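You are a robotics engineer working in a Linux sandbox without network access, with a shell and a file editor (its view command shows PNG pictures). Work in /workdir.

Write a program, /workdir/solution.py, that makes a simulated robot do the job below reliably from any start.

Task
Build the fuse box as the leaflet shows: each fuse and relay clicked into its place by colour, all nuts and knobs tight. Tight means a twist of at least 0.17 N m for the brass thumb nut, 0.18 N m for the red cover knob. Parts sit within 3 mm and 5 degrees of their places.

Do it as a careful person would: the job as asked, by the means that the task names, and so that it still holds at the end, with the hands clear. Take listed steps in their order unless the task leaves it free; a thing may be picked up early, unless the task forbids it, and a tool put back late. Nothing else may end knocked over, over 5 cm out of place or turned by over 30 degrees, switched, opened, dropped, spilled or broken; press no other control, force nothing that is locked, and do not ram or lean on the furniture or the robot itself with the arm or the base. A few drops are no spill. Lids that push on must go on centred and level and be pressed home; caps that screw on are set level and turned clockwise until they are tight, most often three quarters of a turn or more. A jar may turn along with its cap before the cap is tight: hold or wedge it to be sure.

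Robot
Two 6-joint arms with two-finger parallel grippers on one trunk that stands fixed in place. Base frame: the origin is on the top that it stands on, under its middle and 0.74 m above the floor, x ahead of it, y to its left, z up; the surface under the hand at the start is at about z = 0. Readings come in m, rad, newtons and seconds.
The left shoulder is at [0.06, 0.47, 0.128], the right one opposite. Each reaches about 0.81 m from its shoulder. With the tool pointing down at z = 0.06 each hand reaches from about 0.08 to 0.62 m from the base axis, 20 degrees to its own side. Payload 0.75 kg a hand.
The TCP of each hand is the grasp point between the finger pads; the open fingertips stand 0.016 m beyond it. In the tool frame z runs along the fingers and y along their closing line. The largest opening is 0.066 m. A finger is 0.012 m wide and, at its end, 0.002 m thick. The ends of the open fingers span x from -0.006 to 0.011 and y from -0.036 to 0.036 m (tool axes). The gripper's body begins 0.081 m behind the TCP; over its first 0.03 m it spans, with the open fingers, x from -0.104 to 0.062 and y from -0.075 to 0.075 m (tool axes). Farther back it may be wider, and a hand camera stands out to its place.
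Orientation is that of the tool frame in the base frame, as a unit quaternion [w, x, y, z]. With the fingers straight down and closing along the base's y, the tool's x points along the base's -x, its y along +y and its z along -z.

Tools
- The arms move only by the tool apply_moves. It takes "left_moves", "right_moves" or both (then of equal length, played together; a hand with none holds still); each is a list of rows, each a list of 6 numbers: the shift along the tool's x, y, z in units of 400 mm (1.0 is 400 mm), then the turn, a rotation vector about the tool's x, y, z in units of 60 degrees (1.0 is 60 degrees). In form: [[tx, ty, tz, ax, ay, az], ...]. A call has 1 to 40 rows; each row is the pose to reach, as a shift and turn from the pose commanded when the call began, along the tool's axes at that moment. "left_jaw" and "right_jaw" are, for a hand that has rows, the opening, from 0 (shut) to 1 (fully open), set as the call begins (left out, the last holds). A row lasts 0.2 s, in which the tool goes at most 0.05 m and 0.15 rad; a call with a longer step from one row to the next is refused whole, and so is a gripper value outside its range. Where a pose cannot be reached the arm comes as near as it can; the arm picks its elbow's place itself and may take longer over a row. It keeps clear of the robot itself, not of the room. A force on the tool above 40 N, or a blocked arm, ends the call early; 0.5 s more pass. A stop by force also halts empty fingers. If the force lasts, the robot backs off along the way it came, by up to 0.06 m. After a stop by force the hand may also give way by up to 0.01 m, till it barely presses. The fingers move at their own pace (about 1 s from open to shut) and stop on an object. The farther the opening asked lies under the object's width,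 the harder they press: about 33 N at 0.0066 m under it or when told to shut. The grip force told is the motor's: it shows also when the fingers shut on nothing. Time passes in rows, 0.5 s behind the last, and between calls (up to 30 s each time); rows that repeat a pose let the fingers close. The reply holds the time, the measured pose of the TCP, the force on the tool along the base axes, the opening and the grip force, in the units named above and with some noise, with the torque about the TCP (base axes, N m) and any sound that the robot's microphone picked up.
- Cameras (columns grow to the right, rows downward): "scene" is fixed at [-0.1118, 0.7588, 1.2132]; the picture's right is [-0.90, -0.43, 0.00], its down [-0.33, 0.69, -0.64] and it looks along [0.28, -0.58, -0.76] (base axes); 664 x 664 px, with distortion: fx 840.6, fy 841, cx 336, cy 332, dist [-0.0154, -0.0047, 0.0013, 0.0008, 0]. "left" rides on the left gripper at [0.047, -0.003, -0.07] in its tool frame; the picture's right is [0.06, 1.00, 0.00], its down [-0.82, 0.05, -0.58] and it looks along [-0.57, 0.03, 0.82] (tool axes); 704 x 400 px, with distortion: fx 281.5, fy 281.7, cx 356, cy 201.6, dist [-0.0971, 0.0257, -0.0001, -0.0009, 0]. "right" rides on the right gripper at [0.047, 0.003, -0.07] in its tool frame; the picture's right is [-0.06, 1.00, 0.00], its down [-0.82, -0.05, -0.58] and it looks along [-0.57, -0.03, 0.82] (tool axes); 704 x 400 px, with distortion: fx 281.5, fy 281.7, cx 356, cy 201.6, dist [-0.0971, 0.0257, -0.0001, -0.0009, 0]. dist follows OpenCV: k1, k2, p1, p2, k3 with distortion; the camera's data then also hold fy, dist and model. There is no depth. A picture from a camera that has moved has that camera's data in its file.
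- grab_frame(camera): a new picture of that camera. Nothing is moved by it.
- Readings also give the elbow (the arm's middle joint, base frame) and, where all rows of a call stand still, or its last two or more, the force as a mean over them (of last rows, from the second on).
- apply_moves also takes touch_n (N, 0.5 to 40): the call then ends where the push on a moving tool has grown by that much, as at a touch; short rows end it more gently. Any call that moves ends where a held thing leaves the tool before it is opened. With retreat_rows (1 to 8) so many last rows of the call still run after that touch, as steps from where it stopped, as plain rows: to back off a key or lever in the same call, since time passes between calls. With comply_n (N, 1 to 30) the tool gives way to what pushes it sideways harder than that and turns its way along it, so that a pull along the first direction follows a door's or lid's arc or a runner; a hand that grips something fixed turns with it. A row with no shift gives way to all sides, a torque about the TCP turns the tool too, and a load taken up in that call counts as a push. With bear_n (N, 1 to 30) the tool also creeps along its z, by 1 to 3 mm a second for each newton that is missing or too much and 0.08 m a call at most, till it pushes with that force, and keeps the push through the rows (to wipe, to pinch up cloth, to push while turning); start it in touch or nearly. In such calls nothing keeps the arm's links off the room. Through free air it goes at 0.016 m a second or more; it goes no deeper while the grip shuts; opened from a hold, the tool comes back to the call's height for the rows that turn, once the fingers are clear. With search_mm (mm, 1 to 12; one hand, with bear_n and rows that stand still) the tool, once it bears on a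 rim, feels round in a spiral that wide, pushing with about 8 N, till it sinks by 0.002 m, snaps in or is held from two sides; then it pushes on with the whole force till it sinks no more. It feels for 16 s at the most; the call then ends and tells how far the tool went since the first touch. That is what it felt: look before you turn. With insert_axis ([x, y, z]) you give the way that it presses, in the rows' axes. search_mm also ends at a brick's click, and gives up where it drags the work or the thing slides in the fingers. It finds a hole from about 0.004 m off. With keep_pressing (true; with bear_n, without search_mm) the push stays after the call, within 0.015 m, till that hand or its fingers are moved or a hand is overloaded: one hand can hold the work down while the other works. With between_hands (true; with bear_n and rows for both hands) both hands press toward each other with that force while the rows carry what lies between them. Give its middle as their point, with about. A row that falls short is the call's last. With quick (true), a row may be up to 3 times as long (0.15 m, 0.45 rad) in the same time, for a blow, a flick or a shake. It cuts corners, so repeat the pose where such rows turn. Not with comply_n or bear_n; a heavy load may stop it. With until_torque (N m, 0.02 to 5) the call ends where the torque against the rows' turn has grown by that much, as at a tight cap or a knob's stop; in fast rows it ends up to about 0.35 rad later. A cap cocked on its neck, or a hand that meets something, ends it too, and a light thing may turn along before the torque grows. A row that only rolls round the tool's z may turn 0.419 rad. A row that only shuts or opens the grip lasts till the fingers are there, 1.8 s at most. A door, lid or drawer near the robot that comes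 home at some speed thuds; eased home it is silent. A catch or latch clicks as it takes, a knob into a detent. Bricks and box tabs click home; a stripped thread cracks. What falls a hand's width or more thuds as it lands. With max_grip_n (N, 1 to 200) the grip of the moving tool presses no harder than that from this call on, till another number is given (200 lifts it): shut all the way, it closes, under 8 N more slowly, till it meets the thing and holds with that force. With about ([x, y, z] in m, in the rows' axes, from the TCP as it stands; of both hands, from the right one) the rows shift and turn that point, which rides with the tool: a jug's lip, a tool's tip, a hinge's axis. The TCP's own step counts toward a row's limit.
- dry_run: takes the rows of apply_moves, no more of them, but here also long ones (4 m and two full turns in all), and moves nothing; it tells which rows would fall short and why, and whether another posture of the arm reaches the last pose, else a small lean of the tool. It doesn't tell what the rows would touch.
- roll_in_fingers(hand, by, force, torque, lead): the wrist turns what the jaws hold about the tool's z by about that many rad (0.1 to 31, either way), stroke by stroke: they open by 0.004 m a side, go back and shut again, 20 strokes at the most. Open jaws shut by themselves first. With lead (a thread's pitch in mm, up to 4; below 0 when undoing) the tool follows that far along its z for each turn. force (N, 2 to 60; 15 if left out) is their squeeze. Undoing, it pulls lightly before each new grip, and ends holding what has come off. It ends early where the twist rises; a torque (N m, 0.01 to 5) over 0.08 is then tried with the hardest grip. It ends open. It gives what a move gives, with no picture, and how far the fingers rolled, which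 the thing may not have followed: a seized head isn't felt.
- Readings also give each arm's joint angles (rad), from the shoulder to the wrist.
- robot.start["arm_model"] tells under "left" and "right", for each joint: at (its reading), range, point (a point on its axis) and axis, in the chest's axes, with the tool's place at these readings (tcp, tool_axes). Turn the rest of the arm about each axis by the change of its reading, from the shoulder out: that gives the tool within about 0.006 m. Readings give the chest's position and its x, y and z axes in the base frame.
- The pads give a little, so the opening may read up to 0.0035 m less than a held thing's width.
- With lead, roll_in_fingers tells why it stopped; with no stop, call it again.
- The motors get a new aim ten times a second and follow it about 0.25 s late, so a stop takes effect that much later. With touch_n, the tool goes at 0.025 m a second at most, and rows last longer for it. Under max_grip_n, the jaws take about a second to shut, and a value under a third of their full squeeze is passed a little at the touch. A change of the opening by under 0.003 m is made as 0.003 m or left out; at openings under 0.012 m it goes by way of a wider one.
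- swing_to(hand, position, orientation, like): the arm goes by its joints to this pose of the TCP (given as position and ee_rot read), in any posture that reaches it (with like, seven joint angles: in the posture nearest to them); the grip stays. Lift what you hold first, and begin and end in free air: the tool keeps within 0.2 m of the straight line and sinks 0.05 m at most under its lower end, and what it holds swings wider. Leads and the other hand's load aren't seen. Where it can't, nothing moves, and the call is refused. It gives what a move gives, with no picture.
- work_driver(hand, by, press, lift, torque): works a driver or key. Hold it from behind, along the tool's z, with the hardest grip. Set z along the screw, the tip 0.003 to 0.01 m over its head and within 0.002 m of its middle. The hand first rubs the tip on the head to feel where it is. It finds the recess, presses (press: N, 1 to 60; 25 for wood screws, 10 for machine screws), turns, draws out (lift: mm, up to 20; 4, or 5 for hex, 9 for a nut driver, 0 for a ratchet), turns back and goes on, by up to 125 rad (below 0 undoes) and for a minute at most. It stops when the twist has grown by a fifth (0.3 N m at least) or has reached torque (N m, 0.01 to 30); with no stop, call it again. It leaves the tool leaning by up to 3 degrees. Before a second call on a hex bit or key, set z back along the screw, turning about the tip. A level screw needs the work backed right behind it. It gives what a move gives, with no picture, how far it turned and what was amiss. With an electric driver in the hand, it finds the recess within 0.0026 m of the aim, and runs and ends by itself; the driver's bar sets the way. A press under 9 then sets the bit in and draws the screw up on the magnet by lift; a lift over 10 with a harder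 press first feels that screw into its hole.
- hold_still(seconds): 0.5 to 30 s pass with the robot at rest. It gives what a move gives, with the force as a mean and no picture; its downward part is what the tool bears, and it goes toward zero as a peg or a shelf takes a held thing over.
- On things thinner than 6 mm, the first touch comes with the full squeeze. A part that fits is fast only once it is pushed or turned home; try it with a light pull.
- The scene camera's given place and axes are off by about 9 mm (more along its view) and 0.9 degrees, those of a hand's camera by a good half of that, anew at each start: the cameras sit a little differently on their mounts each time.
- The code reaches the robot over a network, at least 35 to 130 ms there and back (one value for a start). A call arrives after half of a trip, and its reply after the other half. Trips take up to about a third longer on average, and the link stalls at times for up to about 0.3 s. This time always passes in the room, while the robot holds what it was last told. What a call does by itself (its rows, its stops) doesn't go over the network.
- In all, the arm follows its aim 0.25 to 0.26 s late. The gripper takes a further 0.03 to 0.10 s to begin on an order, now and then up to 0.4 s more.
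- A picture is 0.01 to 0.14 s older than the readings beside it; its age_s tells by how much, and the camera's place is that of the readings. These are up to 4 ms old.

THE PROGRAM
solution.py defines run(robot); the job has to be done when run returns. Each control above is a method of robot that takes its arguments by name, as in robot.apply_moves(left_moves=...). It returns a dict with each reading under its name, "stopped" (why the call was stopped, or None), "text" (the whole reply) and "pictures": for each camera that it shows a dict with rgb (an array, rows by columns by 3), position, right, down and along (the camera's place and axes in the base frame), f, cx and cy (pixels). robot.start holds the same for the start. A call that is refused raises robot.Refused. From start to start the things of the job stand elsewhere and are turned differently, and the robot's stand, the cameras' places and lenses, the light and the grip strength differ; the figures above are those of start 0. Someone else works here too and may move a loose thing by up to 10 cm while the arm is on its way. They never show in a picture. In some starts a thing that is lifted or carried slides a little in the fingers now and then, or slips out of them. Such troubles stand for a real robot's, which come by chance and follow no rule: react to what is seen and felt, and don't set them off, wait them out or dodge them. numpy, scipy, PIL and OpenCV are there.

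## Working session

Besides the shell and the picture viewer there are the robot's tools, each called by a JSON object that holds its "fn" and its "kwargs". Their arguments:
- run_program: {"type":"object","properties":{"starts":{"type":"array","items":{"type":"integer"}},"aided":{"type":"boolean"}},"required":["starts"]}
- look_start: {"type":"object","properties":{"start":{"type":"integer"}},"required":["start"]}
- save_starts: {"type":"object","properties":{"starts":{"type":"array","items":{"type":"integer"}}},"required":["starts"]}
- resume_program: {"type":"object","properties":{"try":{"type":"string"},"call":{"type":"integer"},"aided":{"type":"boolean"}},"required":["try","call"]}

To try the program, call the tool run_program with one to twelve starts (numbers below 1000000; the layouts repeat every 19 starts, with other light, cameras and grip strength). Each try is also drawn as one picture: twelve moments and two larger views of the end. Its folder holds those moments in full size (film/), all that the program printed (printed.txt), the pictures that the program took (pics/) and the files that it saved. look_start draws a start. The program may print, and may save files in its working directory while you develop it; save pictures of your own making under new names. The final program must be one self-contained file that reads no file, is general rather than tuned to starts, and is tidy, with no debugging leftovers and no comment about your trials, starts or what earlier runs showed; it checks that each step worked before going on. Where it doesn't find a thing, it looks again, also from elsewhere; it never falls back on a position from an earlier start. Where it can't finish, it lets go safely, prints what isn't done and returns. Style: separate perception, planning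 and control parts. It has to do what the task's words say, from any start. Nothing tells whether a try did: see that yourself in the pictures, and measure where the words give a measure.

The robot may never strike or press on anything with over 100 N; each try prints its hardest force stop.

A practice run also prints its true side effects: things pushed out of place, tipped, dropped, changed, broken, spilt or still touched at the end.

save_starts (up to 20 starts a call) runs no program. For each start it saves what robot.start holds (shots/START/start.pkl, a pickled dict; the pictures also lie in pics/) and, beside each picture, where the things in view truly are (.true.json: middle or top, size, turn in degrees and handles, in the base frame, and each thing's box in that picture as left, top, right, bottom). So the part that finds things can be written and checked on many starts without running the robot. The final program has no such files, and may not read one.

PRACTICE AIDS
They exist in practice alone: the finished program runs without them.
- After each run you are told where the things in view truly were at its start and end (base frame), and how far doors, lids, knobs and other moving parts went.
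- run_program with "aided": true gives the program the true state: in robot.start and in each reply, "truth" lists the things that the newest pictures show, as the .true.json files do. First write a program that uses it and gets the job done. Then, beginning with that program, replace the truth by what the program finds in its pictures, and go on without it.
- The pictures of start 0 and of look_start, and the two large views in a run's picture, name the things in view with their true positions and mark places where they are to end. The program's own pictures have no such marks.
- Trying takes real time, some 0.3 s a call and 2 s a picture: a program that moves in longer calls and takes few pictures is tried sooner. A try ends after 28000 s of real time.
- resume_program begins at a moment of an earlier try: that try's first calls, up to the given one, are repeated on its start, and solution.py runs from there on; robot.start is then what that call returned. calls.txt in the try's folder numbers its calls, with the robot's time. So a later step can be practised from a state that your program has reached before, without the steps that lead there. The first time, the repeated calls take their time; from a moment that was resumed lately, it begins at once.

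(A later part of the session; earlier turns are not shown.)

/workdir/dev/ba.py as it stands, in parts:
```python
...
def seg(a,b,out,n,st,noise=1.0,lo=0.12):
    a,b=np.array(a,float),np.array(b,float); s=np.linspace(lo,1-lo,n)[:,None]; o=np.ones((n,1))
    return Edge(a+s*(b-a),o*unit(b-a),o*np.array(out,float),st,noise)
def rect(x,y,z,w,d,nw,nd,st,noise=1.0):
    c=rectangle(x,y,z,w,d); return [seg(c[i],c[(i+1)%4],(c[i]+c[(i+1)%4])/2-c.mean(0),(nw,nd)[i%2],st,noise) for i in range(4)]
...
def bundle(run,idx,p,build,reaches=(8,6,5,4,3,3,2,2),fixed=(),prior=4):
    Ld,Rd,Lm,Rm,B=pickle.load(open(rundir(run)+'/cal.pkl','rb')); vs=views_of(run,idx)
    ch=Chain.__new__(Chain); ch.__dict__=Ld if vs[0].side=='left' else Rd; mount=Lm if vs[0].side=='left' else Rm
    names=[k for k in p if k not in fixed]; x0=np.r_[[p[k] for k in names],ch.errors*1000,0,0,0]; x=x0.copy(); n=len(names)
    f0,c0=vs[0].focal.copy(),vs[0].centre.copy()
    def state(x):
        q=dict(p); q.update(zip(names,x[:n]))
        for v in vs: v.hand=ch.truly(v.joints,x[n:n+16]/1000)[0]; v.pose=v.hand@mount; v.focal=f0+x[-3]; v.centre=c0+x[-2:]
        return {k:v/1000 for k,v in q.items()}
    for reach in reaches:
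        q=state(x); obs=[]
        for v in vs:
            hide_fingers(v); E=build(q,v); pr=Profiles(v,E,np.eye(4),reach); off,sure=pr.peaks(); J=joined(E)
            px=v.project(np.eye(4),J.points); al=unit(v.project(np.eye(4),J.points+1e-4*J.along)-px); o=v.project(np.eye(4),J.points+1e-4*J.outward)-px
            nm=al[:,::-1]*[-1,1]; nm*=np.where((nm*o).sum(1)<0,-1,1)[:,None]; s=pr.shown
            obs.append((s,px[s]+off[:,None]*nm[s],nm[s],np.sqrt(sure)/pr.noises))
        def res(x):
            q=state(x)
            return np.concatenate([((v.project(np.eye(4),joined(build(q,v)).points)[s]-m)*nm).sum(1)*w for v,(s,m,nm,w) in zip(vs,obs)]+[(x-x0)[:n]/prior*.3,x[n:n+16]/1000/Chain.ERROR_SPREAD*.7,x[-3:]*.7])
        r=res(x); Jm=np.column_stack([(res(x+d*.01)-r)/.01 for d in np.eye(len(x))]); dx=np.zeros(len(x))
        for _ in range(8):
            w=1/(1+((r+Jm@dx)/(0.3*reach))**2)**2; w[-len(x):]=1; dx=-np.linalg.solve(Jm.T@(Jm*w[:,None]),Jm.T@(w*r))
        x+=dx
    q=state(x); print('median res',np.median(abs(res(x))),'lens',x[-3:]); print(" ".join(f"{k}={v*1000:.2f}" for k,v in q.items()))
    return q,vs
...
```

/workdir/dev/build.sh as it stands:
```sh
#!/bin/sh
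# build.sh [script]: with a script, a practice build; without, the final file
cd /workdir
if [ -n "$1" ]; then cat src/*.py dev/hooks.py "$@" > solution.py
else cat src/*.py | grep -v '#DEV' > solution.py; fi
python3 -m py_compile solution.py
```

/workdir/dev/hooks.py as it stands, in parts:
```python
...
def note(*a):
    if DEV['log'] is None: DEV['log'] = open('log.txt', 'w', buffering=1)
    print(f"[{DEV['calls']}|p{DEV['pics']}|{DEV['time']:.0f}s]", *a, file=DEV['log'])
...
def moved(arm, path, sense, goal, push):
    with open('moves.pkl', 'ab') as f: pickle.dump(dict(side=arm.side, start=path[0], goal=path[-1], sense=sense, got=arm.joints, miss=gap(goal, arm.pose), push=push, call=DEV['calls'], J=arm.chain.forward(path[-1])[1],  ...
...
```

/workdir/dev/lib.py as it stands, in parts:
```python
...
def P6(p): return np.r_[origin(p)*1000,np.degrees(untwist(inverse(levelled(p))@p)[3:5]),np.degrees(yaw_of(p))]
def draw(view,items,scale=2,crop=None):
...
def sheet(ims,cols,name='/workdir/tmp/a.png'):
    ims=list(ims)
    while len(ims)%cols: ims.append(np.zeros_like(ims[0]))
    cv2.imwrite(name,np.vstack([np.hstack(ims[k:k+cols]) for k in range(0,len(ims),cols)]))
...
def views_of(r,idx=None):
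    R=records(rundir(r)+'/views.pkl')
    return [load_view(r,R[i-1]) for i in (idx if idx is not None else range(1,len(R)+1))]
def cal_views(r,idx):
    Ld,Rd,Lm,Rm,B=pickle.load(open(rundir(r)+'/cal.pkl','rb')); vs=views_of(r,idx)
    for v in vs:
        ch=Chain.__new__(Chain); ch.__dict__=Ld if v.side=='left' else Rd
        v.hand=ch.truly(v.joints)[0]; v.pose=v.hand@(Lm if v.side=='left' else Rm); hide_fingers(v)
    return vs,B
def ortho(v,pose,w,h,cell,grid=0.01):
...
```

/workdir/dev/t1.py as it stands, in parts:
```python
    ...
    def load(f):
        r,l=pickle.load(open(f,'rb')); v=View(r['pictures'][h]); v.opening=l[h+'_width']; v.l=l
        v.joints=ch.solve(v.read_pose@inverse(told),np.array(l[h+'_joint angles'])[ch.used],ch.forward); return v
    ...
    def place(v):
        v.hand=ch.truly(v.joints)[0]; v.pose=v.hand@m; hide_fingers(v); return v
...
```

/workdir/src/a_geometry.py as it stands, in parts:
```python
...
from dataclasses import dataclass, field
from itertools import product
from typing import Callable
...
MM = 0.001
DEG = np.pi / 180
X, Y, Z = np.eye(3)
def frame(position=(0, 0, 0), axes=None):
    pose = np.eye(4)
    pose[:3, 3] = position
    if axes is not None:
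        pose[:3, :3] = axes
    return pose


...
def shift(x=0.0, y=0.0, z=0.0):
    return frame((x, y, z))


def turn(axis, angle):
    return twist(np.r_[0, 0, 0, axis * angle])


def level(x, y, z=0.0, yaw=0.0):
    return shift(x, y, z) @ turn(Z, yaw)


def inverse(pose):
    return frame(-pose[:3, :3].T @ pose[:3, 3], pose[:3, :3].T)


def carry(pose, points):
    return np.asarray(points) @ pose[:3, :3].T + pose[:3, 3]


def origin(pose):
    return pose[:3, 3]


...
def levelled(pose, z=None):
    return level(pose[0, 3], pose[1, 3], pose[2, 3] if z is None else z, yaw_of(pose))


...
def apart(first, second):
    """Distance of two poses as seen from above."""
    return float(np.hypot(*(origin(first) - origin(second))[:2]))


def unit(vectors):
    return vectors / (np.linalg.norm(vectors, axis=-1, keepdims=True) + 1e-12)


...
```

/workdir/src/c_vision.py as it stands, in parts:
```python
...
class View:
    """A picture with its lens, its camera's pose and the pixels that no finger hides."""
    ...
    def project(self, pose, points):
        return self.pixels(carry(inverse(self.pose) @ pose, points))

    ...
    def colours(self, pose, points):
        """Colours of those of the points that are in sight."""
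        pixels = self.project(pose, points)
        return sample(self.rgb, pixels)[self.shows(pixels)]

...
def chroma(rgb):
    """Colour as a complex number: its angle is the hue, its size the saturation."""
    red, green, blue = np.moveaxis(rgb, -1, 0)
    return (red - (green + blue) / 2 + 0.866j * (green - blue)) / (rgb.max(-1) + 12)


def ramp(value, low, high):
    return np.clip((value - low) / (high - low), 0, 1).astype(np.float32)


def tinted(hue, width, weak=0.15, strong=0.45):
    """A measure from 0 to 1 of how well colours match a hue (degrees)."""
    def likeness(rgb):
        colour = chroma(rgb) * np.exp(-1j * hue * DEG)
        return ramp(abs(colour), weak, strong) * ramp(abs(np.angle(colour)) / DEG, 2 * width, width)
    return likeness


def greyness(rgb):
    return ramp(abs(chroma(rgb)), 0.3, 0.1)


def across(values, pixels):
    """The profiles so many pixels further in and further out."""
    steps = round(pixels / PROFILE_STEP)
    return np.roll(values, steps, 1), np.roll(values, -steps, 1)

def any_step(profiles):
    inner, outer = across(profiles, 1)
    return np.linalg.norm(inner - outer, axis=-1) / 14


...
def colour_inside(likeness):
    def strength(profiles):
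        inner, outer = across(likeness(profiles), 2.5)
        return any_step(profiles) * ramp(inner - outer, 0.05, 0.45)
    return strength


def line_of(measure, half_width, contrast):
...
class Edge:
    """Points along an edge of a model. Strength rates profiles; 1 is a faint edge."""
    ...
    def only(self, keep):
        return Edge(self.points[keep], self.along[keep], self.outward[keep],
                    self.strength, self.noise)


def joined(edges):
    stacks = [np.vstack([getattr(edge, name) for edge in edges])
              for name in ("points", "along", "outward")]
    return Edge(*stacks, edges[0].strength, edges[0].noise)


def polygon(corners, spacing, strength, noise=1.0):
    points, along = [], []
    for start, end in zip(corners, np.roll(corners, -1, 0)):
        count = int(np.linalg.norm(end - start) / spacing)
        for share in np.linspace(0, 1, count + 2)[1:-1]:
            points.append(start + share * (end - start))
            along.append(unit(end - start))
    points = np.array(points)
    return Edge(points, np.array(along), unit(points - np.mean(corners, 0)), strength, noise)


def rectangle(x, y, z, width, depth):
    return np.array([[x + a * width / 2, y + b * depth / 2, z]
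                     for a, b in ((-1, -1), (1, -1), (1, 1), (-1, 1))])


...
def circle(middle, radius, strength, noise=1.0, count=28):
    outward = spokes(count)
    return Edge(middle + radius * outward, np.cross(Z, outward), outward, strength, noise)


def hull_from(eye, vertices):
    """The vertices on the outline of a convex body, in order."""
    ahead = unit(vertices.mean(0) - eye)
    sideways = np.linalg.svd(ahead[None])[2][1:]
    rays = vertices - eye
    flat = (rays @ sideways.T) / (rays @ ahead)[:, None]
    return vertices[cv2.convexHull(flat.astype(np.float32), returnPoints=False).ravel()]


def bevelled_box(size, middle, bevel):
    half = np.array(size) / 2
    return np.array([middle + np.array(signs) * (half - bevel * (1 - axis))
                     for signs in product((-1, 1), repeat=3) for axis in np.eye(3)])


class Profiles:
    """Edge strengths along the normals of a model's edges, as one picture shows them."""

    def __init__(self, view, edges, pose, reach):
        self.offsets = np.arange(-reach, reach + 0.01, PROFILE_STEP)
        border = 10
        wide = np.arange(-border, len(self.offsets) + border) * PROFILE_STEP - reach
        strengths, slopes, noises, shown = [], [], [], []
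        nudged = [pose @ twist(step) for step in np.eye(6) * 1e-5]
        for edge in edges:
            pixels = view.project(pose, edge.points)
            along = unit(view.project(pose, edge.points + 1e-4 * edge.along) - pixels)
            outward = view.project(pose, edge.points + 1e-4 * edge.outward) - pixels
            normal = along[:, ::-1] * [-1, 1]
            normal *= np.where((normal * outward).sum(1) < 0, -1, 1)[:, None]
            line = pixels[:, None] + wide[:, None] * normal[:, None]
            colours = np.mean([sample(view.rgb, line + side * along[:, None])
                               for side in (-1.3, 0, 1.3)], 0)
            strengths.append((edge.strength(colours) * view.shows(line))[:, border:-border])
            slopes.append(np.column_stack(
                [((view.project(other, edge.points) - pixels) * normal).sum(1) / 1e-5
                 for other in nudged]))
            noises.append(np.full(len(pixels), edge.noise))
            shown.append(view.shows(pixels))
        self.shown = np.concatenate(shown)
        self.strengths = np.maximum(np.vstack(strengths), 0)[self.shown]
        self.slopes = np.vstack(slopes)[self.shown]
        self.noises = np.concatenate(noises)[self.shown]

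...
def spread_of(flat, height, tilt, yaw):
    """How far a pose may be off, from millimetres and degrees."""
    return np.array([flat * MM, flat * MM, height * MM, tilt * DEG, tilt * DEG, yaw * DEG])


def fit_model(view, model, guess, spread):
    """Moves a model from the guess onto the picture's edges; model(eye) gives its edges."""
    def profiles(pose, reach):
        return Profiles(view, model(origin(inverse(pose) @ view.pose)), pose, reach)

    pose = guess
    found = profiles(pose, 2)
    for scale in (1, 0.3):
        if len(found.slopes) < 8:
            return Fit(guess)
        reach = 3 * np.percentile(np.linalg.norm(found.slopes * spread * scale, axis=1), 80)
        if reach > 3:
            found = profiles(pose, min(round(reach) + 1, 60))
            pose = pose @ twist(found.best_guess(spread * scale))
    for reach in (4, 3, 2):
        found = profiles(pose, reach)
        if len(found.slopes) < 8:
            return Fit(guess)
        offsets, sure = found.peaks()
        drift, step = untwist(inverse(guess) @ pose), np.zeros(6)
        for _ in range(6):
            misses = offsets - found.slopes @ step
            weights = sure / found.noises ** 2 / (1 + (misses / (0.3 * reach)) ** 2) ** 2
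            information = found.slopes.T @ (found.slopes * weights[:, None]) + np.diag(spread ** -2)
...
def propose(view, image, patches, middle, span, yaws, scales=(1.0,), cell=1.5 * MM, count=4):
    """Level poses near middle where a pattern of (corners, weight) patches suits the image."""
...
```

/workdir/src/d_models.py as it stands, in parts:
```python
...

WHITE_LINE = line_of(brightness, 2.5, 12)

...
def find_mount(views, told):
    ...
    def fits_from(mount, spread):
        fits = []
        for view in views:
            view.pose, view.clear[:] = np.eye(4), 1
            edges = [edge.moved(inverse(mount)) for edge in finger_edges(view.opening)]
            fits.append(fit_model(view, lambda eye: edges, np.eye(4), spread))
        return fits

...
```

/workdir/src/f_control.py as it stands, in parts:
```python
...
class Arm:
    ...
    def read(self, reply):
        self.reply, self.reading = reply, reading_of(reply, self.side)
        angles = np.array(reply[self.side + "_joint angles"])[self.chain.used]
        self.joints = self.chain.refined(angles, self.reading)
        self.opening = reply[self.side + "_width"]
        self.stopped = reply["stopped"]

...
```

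View /workdir/tmp/a.png

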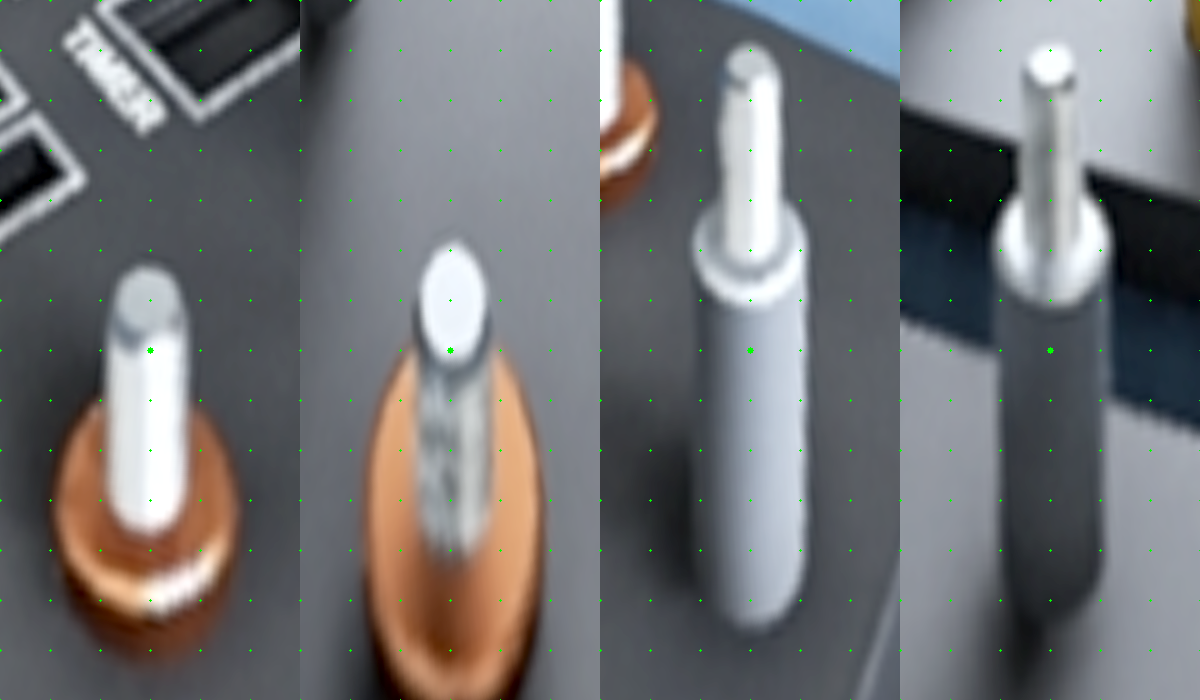

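```bash
cd /workdir
cd dev; sed -i 's/print({k:round(v\*1000,2) for k,v in q.items()})/print(" ".join(f"{k}={v*1000:.2f}" for k,v in q.items()))/' ba.py; cat > m2.py <<'E'
from ba import *
run='006_start7'
p=dict(tx=383,ty=259,tz=6,tw=260,td=84,tyaw=-1571, n1x=358.5,n1y=255,n2x=402,n2y=307,nz=17,nr=10.8,nh=4, k1x=353,k1y=340,k2x=400,k2y=351.5,kz=18,kr=14,kh=3,
  w1x=361,w1y=214,w2x=405,w2y=214,wz=17.5,wr=9.5,wh=4.5,pz=22,pr=2.6,mx=378,my=170,myaw=-1518,mz=15,ml=70,mw=15,mh=4.5,ms=25.4,bl=24,bw=17,bz=22)
def build(q,v):
    E=[e.moved(level(q['tx'],q['ty'],0,q['tyaw'])) for e in rect(0,0,q['tz'],q['tw'],q['td'],25,9,any_step)]
    for k in 'nkw':
        for i in '12':
            c=np.array([q[k+i+'x'],q[k+i+'y'],q[k+'z']]); E+=[circle(c,q[k+'r'],any_step)]
            if k!='w': E+=[circle(c,q[k+'h'],dark_inside,count=14)]
            else: E+=[circle(np.r_[c[:2],q['pz']],q['pr'],bright_inside,count=10)]
    M=[circle(np.array([0,s*q['ms'],q['mz']]),q['mh'],any_step,count=14) for s in(-1,1)]
    for s in(-1,1):
        M+=[seg([-.007,s*q['ml']/2,q['mz']],[.007,s*q['ml']/2,q['mz']],s*Y,4,any_step)]+[seg([t*q['mw']/2,s*.018,q['mz']],[t*q['mw']/2,s*.034,q['mz']],t*X,5,any_step) for t in(-1,1)]
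    M+=rect(0,0,q['bz'],q['bw'],q['bl'],5,6,any_step)
    return E+[e.moved(level(q['mx'],q['my'],0,q['myaw'])) for e in M]
q,vs=bundle(run,range(40,52),p,build,reaches=(10,8,6,5,4,3,3,2,2),fixed=('tz',))
def side(v,w,a,W,H,cell):
    return ortho(v,level(*w,a+np.pi/2)@turn(X,np.pi/2),W,H,cell,.005)
ims=[ortho(vs[3],level(q['mx'],q['my'],q['mz'],q['myaw']+np.pi/2),.08,.04,.000125,.005),ortho(vs[4],level(q['mx'],q['my'],0.016,q['myaw'])@shift(x=-.0095)@turn(Z,-np.pi/2)@turn(X,np.pi/2),.08,.04,.000125,.005)]
red=line_of(lambda c:c[...,0]-(c[...,1]+c[...,2])/2,4,10)
for run,p in (('006_start7',dict(cx=247,cy=251,cyaw=-1500)),):
  p.update(gz=1.5,gw=246,gd=114,hl=58,hw=11,hz=53)
  def build(q,v):
    return [e.moved(level(q['cx'],q['cy'],0,q['cyaw'])) for e in rect(0,0,q['gz'],q['gw'],q['gd'],25,12,red)+rect(0,0,q['hz'],q['hl'],q['hw'],10,3,any_step)]
  q,vs=bundle(run,list(range(35,40))+[40,44,47,50],p,build,reaches=(10,8,6,5,4,3,3,2,2),fixed=('hz',))
C=level(q['cx'],q['cy'],0,q['cyaw'])
ims+=[ortho(vs[3],C@shift(y=-.006,z=.045)@turn(X,np.pi/2),.08,.04,.000125,.005),ortho(vs[0],C@shift(z=.053),.08,.04,.000125,.005)]
ims+=[ortho(vs[i],C@shift(x=.11,z=.033),.08,.04,.000125,.005) for i in (0,4)]
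sheet(ims,2)
E
time python3 m2.py
```

```text
median res 0.19950536359442805 lens [-0.04 -0.11  0.02]
tx=383.62 ty=259.47 tz=6.00 tw=259.02 td=83.89 tyaw=-1569.04 n1x=359.14 n1y=255.77 n2x=402.60 n2y=307.30 nz=20.84 nr=10.91 nh=4.14 k1x=354.07 k1y=340.01 k2x=403.19 k2y=355.23 kz=21.00 kr=12.41 kh=3.15 w1x=362.40 w1y=214.77 w2x=406.40 w2y=214.83 wz=18.31 wr=9.54 wh=4.50 pz=20.51 pr=2.33 mx=378.99 my=170.12 myaw=-1524.65 mz=12.60 ml=69.25 mw=16.96 mh=4.63 ms=25.45 bl=24.29 bw=16.80 bz=22.72
median res 0.20244008606637617 lens [-1.23  0.37 -0.76]
cx=245.67 cy=248.74 cyaw=-1499.42 gz=3.90 gw=245.44 gd=113.20 hl=59.56 hw=14.21 hz=53.00
real	0m12.316s
user	0m13.288s
sys	0m0.144s
```

View /workdir/tmp/a.png

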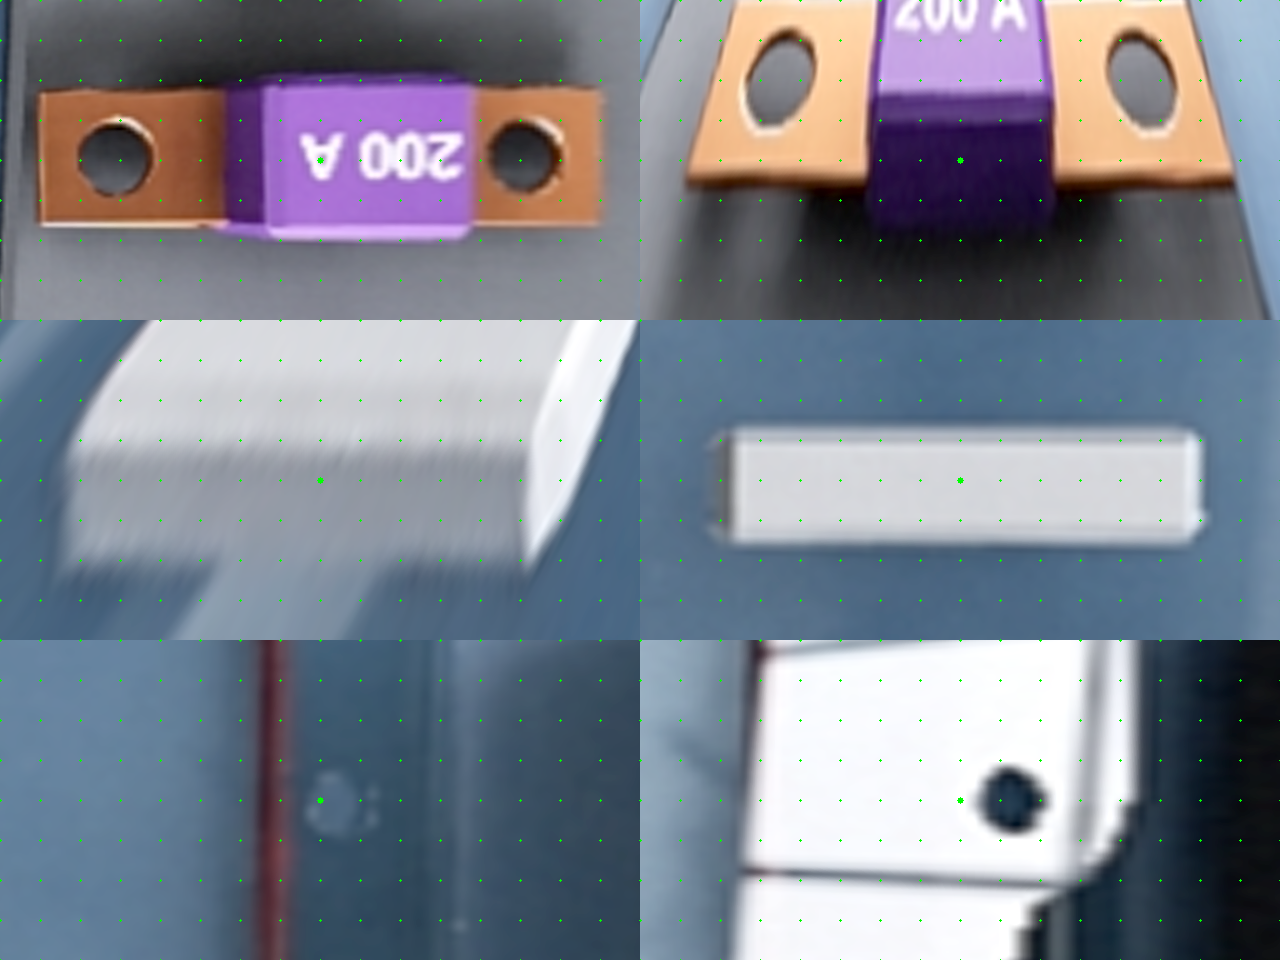

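```bash
cd /workdir
python3 - <<'E'
p='src/c_vision.py'; s=open(p).read()
s=s.replace('''    """Edge strengths along the normals of a model's edges, as one picture shows them."""

    def __init__(self, view, edges, pose, reach):''','''    """Edge strengths along the normals of a model's edges, as the pictures show them."""

    def __init__(self, views, model, pose, reach):''')
s=s.replace('''        for edge in edges:
            pixels = view.project(pose, edge.points)''','''        edges = [(view, edge) for view in views for edge in model(origin(inverse(pose) @ view.pose))]
        for view, edge in edges:
            pixels = view.project(pose, edge.points)''')
s=s.replace('''def fit_model(view, model, guess, spread):
    """Moves a model from the guess onto the picture's edges; model(eye) gives its edges."""
    def profiles(pose, reach):
        return Profiles(view, model(origin(inverse(pose) @ view.pose)), pose, reach)

    pose = guess
    found = profiles(pose, 2)''','''def fit_model(views, model, guess, spread):
    """Moves a model from the guess onto the pictures' edges; model(eye) gives its edges."""
    pose = guess
    found = Profiles(views, model, pose, 2)''')
s=s.replace("found = profiles(pose, min(round(reach) + 1, 60))\n","found = Profiles(views, model, pose, min(round(reach) + 1, 60))\n").replace("found = profiles(pose, reach)","found = Profiles(views, model, pose, reach)")
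s=s.replace('''def greyness(rgb):
    return ramp(abs(chroma(rgb)), 0.3, 0.1)
''','''def greyness(rgb):
    return ramp(abs(chroma(rgb)), 0.25, 0.1)


def redness(rgb):
    return rgb[..., 0] - rgb[..., 1:].mean(-1)
''')
open(p,'w').write(s)
p='src/d_models.py'; s=open(p).read()
s=s.replace("fit_model(view, lambda eye: edges","fit_model([view], lambda eye: edges")
open(p,'w').write(s)
p='dev/ba.py'; s=open(p).read()
s=s.replace("Profiles(v,E,np.eye(4),reach)","Profiles([v],lambda e:E,np.eye(4),reach)")
open(p,'w').write(s)
E
cd dev; cat > m3.py <<'E'
from ba import *
def hs(v,pts):
    c=v.colours(np.eye(4),np.array(pts))
    if len(c)<len(pts)*.7: return '      -      '
    m=np.median(c,0); h=chroma(m); return f'{np.degrees(np.angle(h)):4.0f} {abs(h):.2f} {m.mean():3.0f}'
for run in ('006_start5','006_start7'):
    q,ds=pickle.load(open(f'../tmp/m1_{run}.pkl','rb')); Rk=level(q['rx'],q['ry'],q['rz']-.016,q['ryaw'])
    for d in ds[14:]:
        v=View.__new__(View); v.__dict__=d
        g=np.array([[a,b,0] for a in(-.003,0,.003) for b in (-.012,-.007,.007,.012)])
        print(' | '.join([hs(v,carry(Rk,g+[-.098+.028*i,-.035,.038])) for i in (0,1,2,4)]+[hs(v,carry(Rk,g+[-.087+.058*i,.035,.042])) for i in range(3)]+[hs(v,carry(Rk,g+[0,0,.016])),hs(v,carry(Rk,g+[0,.1,0]))]))
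E
python3 m3.py
```

```text
      -       |    1 0.48 136 |   28 0.41 164 |  135 0.40 128 | -143 0.38 159 |    2 0.01 222 | -138 0.01 185 | -140 0.05 107 | -154 0.29 143
  52 0.31 206 |    1 0.47 146 |   26 0.38 180 |  134 0.40 135 | -142 0.42 160 |    5 0.01 237 | -125 0.01 202 | -141 0.05 113 |       -      
  55 0.31 200 |    1 0.49 142 |   29 0.40 173 |  135 0.42 131 | -144 0.38 164 |   11 0.01 233 | -126 0.01 197 | -142 0.05 111 |       -      
  53 0.36 197 |    1 0.56 130 |   26 0.43 167 |  134 0.46 120 | -143 0.41 155 |   11 0.01 227 |       -       | -168 0.03 111 | -152 0.29 140
  54 0.34 206 |    2 0.55 141 |   29 0.41 178 |  134 0.33 152 |       -       |       -       | -118 0.01 200 | -142 0.04 123 | -153 0.28 151
  52 0.36 197 |    4 0.49 137 |   25 0.39 183 |  131 0.33 158 | -143 0.42 162 |   12 0.01 244 |       -       | -142 0.05 128 |       -      
  49 0.38 196 |    1 0.50 144 |   26 0.40 183 |       -       | -142 0.42 162 |    8 0.01 245 | -121 0.01 207 | -142 0.06 124 | -154 0.29 160
  51 0.39 186 |    1 0.52 132 |   27 0.45 160 |       -       | -142 0.47 143 |   23 0.01 217 |       -       | -136 0.05  97 | -154 0.29 135
  54 0.37 214 |    1 0.54 141 |   27 0.46 176 |  136 0.48 129 |       -       | -176 0.01 253 | -147 0.07 198 | -144 0.10 111 | -150 0.40 137
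  55 0.38 201 |   -0 0.50 139 |   26 0.44 172 |  137 0.45 132 | -141 0.55 143 | -172 0.03 251 | -147 0.07 197 | -145 0.11 103 |       -      
  57 0.40 211 |    1 0.63 125 |   27 0.51 168 |  137 0.48 125 | -141 0.51 160 | -168 0.00 255 | -149 0.07 201 | -144 0.10 114 |       -      
  53 0.43 200 |    1 0.66 121 |   27 0.54 162 |  137 0.48 131 | -140 0.58 141 | -165 0.03 250 |       -       | -142 0.11 113 | -150 0.40 131
  53 0.47 193 |    0 0.62 121 |   25 0.47 166 |  137 0.47 131 |       -       |       -       | -148 0.07 194 | -146 0.11 113 | -150 0.40 134
  52 0.45 178 |    4 0.58 115 |   26 0.50 156 |  133 0.41 136 | -140 0.52 139 | -161 0.04 239 |       -       | -144 0.11  97 |       -      
  56 0.44 208 |    3 0.60 134 |   30 0.48 179 |       -       | -138 0.52 150 | -166 0.00 255 | -148 0.07 214 | -144 0.10 113 | -150 0.40 156
  54 0.41 211 |    1 0.66 127 |   28 0.47 178 |       -       | -141 0.58 150 | -170 0.00 255 |       -       | -143 0.11 122 | -150 0.40 147
```

```bash
cd /workdir; cat > src/b_kit.py <<'E'
# ======================================================================================
# The kit and the gripper
# ======================================================================================


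def mm(*lengths):
    return np.array(lengths) * MM


@dataclass(eq=False)
class Kind:
    """A sort of part. Its frame lies in the middle of its body's underside; y is the gripped way."""
    name: str
    shape: str
    size: np.ndarray  # of the body
    grip_depth: float  # of the fingertips under the top
    hue: float = None  # degrees; None for white and grey
    bore: float = 0.0
    pitch: float = 0.0  # of the thread

    @property
    def height(self):
        return self.size[2]

    @property
    def round(self):
        return self.shape in ("nut", "washer")


FUSES = {colour: Kind(colour + " fuse", "block", mm(9, 29, 22), 11 * MM, hue)
         for colour, hue in (("red", 1), ("orange", 26), ("yellow", 52), ("green", 136))}
RELAYS = {colour: Kind(colour + " relay", "block", mm(22, 28, 26), 13 * MM, hue)
          for colour, hue in (("blue", 220), ("grey", None), ("white", None))}
MAIN_FUSE = Kind("main fuse", "strap", mm(24, 19, 16), 12 * MM, 275, 9.2 * MM)
WASHER = Kind("washer", "washer", mm(19, 19, 2.4), 2.4 * MM, None, 9 * MM)
NUT = Kind("brass nut", "nut", mm(22, 22, 14), 6 * MM, 43, 8.3 * MM, 1.25 * MM)
KNOB = Kind("red knob", "nut", mm(25, 25, 14), 7 * MM, 1, 6.3 * MM, 1.0 * MM)
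COVER = Kind("cover", "cover", mm(248, 116, 53), 14 * MM)

BLADES = 11 * MM  # stand out under a fuse or relay
STRAP_SIZE, STRAP_FOOT = mm(70, 17, 1.6), 5 * MM  # the main fuse's copper strap
LID_HEIGHT, HANDLE_SIZE = 35 * MM, mm(60, 14, 18)
GASKET_SIZE = mm(245.5, 113.3, 2)

# The box's frame lies on the table under its middle: x towards the studs, y towards the cable.
BOX_SIZE = mm(248, 116, 30)
BOX_TOP = BOX_SIZE[2]
FUSE_SOCKETS = [mm(-77 + 15 * index, -24.4) for index in range(8)]
RELAY_SOCKETS = [mm(-72.5 + 32 * index, 25.6) for index in range(4)]
FUSE_MARK, RELAY_MARK = mm(11.22, 31.25), mm(24.25, 30.25)
SOCKET_FLOOR = 22 * MM
STUDS = [mm(71, -25.4), mm(71, 25.4)]
STUD_TOP, COLLAR_TOP = 55 * MM, 35 * MM
POSTS = [mm(-110, 0), mm(110, 0)]
POST_TOP, PILLAR_TOP = 79 * MM, 62 * MM

# The rack and the tray lie with their x to the robot's right.
RACK_SIZE = mm(250, 139.5, 16)
FUSE_SLOTS = [mm(-98 + 28 * index, -35, 16) for index in range(8)]
RELAY_SLOTS = [mm(-87 + 58 * index, 35, 16) for index in range(4)]
TRAY_SIZE = mm(259.5, 84, 6)
TRAY_TOP = TRAY_SIZE[2]
PEGS = [mm(45, -22, 15), mm(45, 22, 15)]  # their shoulders carry the washers
PEG_SIZE = mm(12, 12, 20)

# What the leaflet shows, along the box's x.
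RELAY_ORDER = "grey", "blue", "blue", "white"
FUSE_ORDER = "red", "yellow", "green", "orange", "yellow", "red", "orange", "green"

# A finger's outline in the tool's frame; y counts from its pad.
FINGER_BACK = mm([17.45, 21.45, -29], [8.43, 1.97, 16])
FINGER_END = mm([8.14, -0.09, 16], [-1.28, -0.14, 16])
FINGER_FRONT = mm([-1.28, -0.14, 16], [-23.68, 6.13, -45])
FINGERTIP = mm(3, 0, 16)
WIDEST = 66 * MM


E
python3 - <<'E'
p='src/c_vision.py'; s=open(p).read()
s=s.replace("def tinted(hue, width, weak=0.15, strong=0.45):","def tinted(hue, width=11, weak=0.12, strong=0.3):")
s=s.replace("return any_step(profiles) * ramp(inner - outer, 0.05, 0.45)","return np.minimum(any_step(profiles), 8) ** 0.7 * ramp(inner - outer, -0.15, 0.45) * ramp(inner, 0, 0.3)")
s=s.replace("np.minimum(any_step(profiles), 8) ** 0.7","any_step(profiles)")
s=s.replace('''def hull_from(eye, vertices):''','''def flanks(eye, place, radius, low, high, strength):
    """The two sides of an upright cylinder."""
    outward = np.repeat([[1], [-1]], 5, 0) * unit(np.cross(Z, np.r_[place[:2] - eye[:2], 0]))
    heights = np.tile(np.linspace(low, high, 7)[1:-1], 2)[:, None]
    return Edge(np.r_[place[:2], 0] + radius * outward + heights * Z, np.tile(Z, (10, 1)),
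                outward, strength)


def hull_from(eye, vertices):''')
s=s.replace('''def bevelled_box(size, middle, bevel):
    half = np.array(size) / 2
    return np.array([middle + np.array(signs)''','''def bevelled_box(size, foot=0.0, bevel=1.1 * MM):
    half = size / 2
    return np.array([(foot + half[2]) * Z + np.array(signs)''')
s=s.replace('''    points = np.array(points)
    return Edge(points, np.array(along),''','''    points, along = np.reshape(points, (-1, 3)), np.reshape(along, (-1, 3))
    return Edge(points, along,''')
s=s.replace('''for edge in model(origin(inverse(pose) @ view.pose))]''','''
                 for edge in model(origin(inverse(pose) @ view.pose)) if len(edge.points)]''').replace("for view in views \n","for view in views\n")
open(p,'w').write(s)
E
cat >> src/d_models.py <<'E'
def outline_strength(kind):
    if kind.hue is None or kind is RELAYS["blue"]:
        return any_step
    return colour_inside(tinted(kind.hue, 22 if kind in (MAIN_FUSE, FUSES["green"]) else 11))


def block_edges(kind, eye):
    outline = hull_from(eye, bevelled_box(kind.size))
    top = polygon(rectangle(0, 0, kind.height - 0.6 * MM, *(kind.size[:2] - MM)), 3 * MM, any_step, 2)
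    facing = ((eye - top.points) * np.cross(top.along, Z)).sum(1) > 10 * MM
    return [polygon(outline, 2.2 * MM, outline_strength(kind)), top.only(facing & (eye[2] > kind.height))]


def strap_edges(kind, eye):
    body, top = hull_from(eye, bevelled_box(kind.size, bevel=1.4 * MM)), STRAP_FOOT + STRAP_SIZE[2]
    strap = polygon(hull_from(eye, bevelled_box(STRAP_SIZE, STRAP_FOOT, 0)), 3 * MM, any_step)
    holes = [circle(np.r_[y, 0, top - 0.3 * MM], kind.bore / 2, any_step, count=12) for _, y in STUDS]
    return [polygon(body, 3 * MM, outline_strength(kind), 1.5),
            joined([strap.only(abs(strap.points[:, 0]) > 18 * MM), *holes])]


def nut_edges(kind, eye):
    radius, strength = kind.size[0] / 2 - 0.15 * MM, outline_strength(kind)
    top, foot = circle(kind.height * Z, radius, strength), circle(0 * Z, radius, strength, 1.5)
    near = top.outward @ eye > radius
    near_top = circle(kind.height * Z, radius, any_step, 1.5).only(top.outward @ eye > 2.5 * radius)
    bore = circle(kind.height * Z, kind.bore / 2, any_step, 0.7, 16)
    return [top.only(~near), foot.only(near), near_top, bore]


def washer_edges(kind, eye):
    return [circle(kind.height * Z, kind.size[0] / 2, any_step, count=32),
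            circle(kind.height * Z, kind.bore / 2, any_step, count=16)]


def cover_edges(kind, eye):
    gasket = rectangle(0, 0, GASKET_SIZE[2], *GASKET_SIZE[:2])
    handle = hull_from(eye, bevelled_box(HANDLE_SIZE, LID_HEIGHT))
    return [polygon(gasket, 6 * MM, RED_LINE), polygon(handle, 3 * MM, any_step)]


def model_of(kind):
    return partial({"block": block_edges, "strap": strap_edges, "nut": nut_edges,
                    "washer": washer_edges, "cover": cover_edges}[kind.shape], kind)


def plate_edge(size):
    return polygon(rectangle(0, 0, size[2], *size[:2]), 5 * MM, any_step)


def rack_model(eye):
    slots = [(slot, FUSES["red"]) for slot in FUSE_SLOTS] + [(slot, RELAYS["blue"]) for slot in RELAY_SLOTS]
    blocks = [polygon(hull_from(eye, slot + bevelled_box(kind.size)), 6 * MM, any_step)
              for slot, kind in slots]
    return [plate_edge(RACK_SIZE), joined(blocks)]


def tray_model(eye):
    return [plate_edge(TRAY_SIZE)]


def propose_plate(view, size, middle, span, yaws, scales):
    patches = [(rectangle(0, 0, 0, *(size[:2] + margin)), weight)
               for margin, weight in ((14 * MM, -1), (0, 2), (-14 * MM, -1))]
    paleness = -np.minimum(abs(chroma(view.rgb)), 0.3).astype(np.float32)
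    poses = propose(view, paleness, patches, np.r_[middle[:2], size[2]], span, yaws, scales, 2.5 * MM)
    return [pose @ shift(z=-size[2]) for pose in poses]


def propose_cover(view, middle, span, yaws, scales):
    lines = cv2.morphologyEx(redness(view.rgb), cv2.MORPH_TOPHAT, np.ones((9, 9)))
    patches = [(rectangle(0, 0, 0, *(GASKET_SIZE[:2] + 4 * MM * weight)), weight) for weight in (1, -1)]
    return propose(view, np.minimum(lines, 25), patches, middle, span, yaws, scales, 2.5 * MM)


E
sed -i 's/^WHITE_LINE = line_of(brightness, 2.5, 12)/&\nRED_LINE = line_of(redness, 4, 10)/' src/d_models.py
sed -i 's/^from itertools import product/from functools import partial\n&/' src/a_geometry.py
cd dev; cat > t2.py <<'E'
from ba import *
ims=[]
for run in ('006_start5','006_start7'):
    vs,B=cal_views(run,None); V=lambda i:vs[i-1]
    def best(v,model,ps,sp): return max((fit_model([v],model,p,sp) for p in ps),key=lambda f:f.matched)
    for i in (21,22,23):
        t=time.time(); f=best(V(i),rack_model,propose_plate(V(i),RACK_SIZE,np.array([.26,-.4]),.25,np.arange(-105,-74,3)*DEG,(.95,1,1.05)),spread_of(3,5,1.5,1.5)); print('rack',P6(f.pose),round(f.matched),round(f.share,2),round(time.time()-t,2))
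    Rk=levelled(f.pose,0)
    for i in (40,41,42):
        t=time.time(); f=best(V(i),tray_model,propose_plate(V(i),TRAY_SIZE,np.array([.38,.2]),.25,np.arange(-105,-74,3)*DEG,(.95,1,1.05)),spread_of(3,5,1.5,1.5)); print('tray',P6(f.pose),round(f.matched),round(f.share,2),round(time.time()-t,2))
    for i in (35,36,37,38,39):
        t=time.time(); f=best(V(i),model_of(COVER),propose_cover(V(i),np.array([.2,.2,0]),.25,np.arange(-180,0,3)*DEG,(1,)),spread_of(3,5,1.5,1.5)); print('cover',P6(f.pose),round(f.matched),round(f.share,2),round(time.time()-t,2))
    for i in (26,27,28):
        it=[]
        for s,k in list(zip(FUSE_SLOTS,[FUSES[c] for c in 'yellow red orange yellow green red orange green'.split()]))+list(zip(RELAY_SLOTS,[RELAYS[c] for c in 'blue white grey blue'.split()])):
            f=fit_model([V(i)],model_of(k),Rk@frame(s),spread_of(1.5,1,.5,1))
            if f.matched>20 and apart(f.pose,V(i).hand)<.06: it.append((model_of(k),f.pose)); print(i,k.name,P6(inverse(Rk@frame(s))@f.pose),round(f.matched),round(f.share,2))
        if i<28: ims.append(draw(V(i),it,2,(600,500)))
sheet(ims,2)
E
python3 t2.py
```

```text
rack [ 263.21 -451.96   -0.74   -0.07    0.12  -90.25] 254 0.85 0.36
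rack [ 262.81 -451.8    -0.79    0.01    0.12  -90.29] 321 0.89 0.37
rack [ 263.03 -452.34   -0.66   -0.09    0.21  -90.39] 315 0.87 0.38
tray [386.35 157.64  -0.03  -0.12  -0.14 -90.37] 124 0.92 0.15
tray [388.59 157.8    0.19  -0.39  -0.37 -90.26] 87 0.9 0.14
tray [386.91 149.37   5.91  -0.04   0.46 -90.22] 99 0.9 0.14
cover [ 199.73  198.75   -0.94    0.01    0.24 -104.96] 170 1.0 0.2
cover [ 199.36  198.36   -1.26    0.15    0.02 -104.9 ] 152 0.97 0.2
cover [ 199.79  199.18   -0.84   -0.04    0.36 -105.01] 132 0.92 0.2
cover [ 199.42  199.53   -1.3    -0.42    0.23 -104.92] 130 0.86 0.2
cover [ 199.61  198.31   -1.09    0.14    0.19 -105.03] 136 0.99 0.2
26 red fuse [-0.11 -0.02  0.45 -0.   -0.14  0.06] 48 0.87
26 orange fuse [ 0.01  0.23  0.54  0.05 -0.15  0.05] 45 0.82
26 green fuse [-0.19  0.09 -0.02 -0.05 -0.09 -0.07] 47 0.85
27 grey relay [-1.81 -0.13 -0.26 -0.04 -0.03  0.04] 33 0.49
27 blue relay [ 0.1  -0.   -0.41 -0.    0.1   0.09] 51 0.76
28 red fuse [-0.33 -0.09  0.38  0.02 -0.13  0.13] 43 0.82
28 orange fuse [-0.02  0.09  0.49  0.06 -0.18  0.11] 48 0.84
28 yellow fuse [-0.21  0.05  0.58  0.06 -0.26 -0.01] 47 0.82
28 blue relay [ 0.43 -0.29  0.38 -0.02 -0.05 -0.08] 60 0.98
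28 white relay [-0.44  0.18 -0.44  0.04  0.21 -0.39] 55 0.75
rack [ 261.02 -351.56   -0.28   -0.26   -0.06  -89.88] 273 0.91 0.33
rack [ 261.29 -351.55   -0.07   -0.05   -0.1   -90.02] 333 0.92 0.35
rack [ 260.47 -352.26   -1.25   -0.03   -0.06  -89.91] 306 0.84 0.35
tray [381.87 258.71  -0.6    0.51   0.3  -89.94] 124 0.92 0.16
tray [383.68 258.87  -2.17  -1.65   0.57 -89.81] 83 0.83 0.14
tray [383.01 258.98   2.04  -0.19   2.87 -89.7 ] 117 0.87 0.15
cover [247.2  251.13  -0.9    0.13   0.28 -85.45] 167 0.98 0.21
cover [248.1  251.28   0.3    0.26   1.48 -85.51] 119 0.82 0.2
cover [247.8  250.85  -0.85   0.2    0.21 -85.52] 136 0.95 0.2
cover [248.16 250.93  -0.32   0.46   0.34 -85.61] 158 0.97 0.2
cover [247.66 250.44  -0.62  -0.01   0.49 -85.57] 135 0.95 0.2
26 red fuse [-0.66  0.    0.76 -0.02 -0.12 -0.07] 48 0.87
26 orange fuse [-0.96 -0.07  0.68 -0.02 -0.19  0.01] 50 0.92
26 green fuse [-1.14 -0.06  0.16  0.   -0.2   0.07] 54 0.98
27 grey relay [-1.09  0.33 -0.57  0.04  0.07  0.18] 57 0.85
27 blue relay [-1.03  0.3  -0.39  0.    0.21  0.05] 64 0.96
28 red fuse [-1.18  0.56  0.55 -0.05 -0.16 -0.07] 32 0.73
28 orange fuse [-1.45  1.13  0.32  0.04 -0.21  0.11] 55 0.96
28 yellow fuse [-1.56  1.14  0.37  0.06 -0.15  0.32] 50 0.88
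28 blue relay [-1.77  1.01 -0.35  0.    0.04 -0.13] 44 0.72
28 white relay [-1.65  1.11 -0.14  0.03  0.22 -0.01] 54 0.74
```

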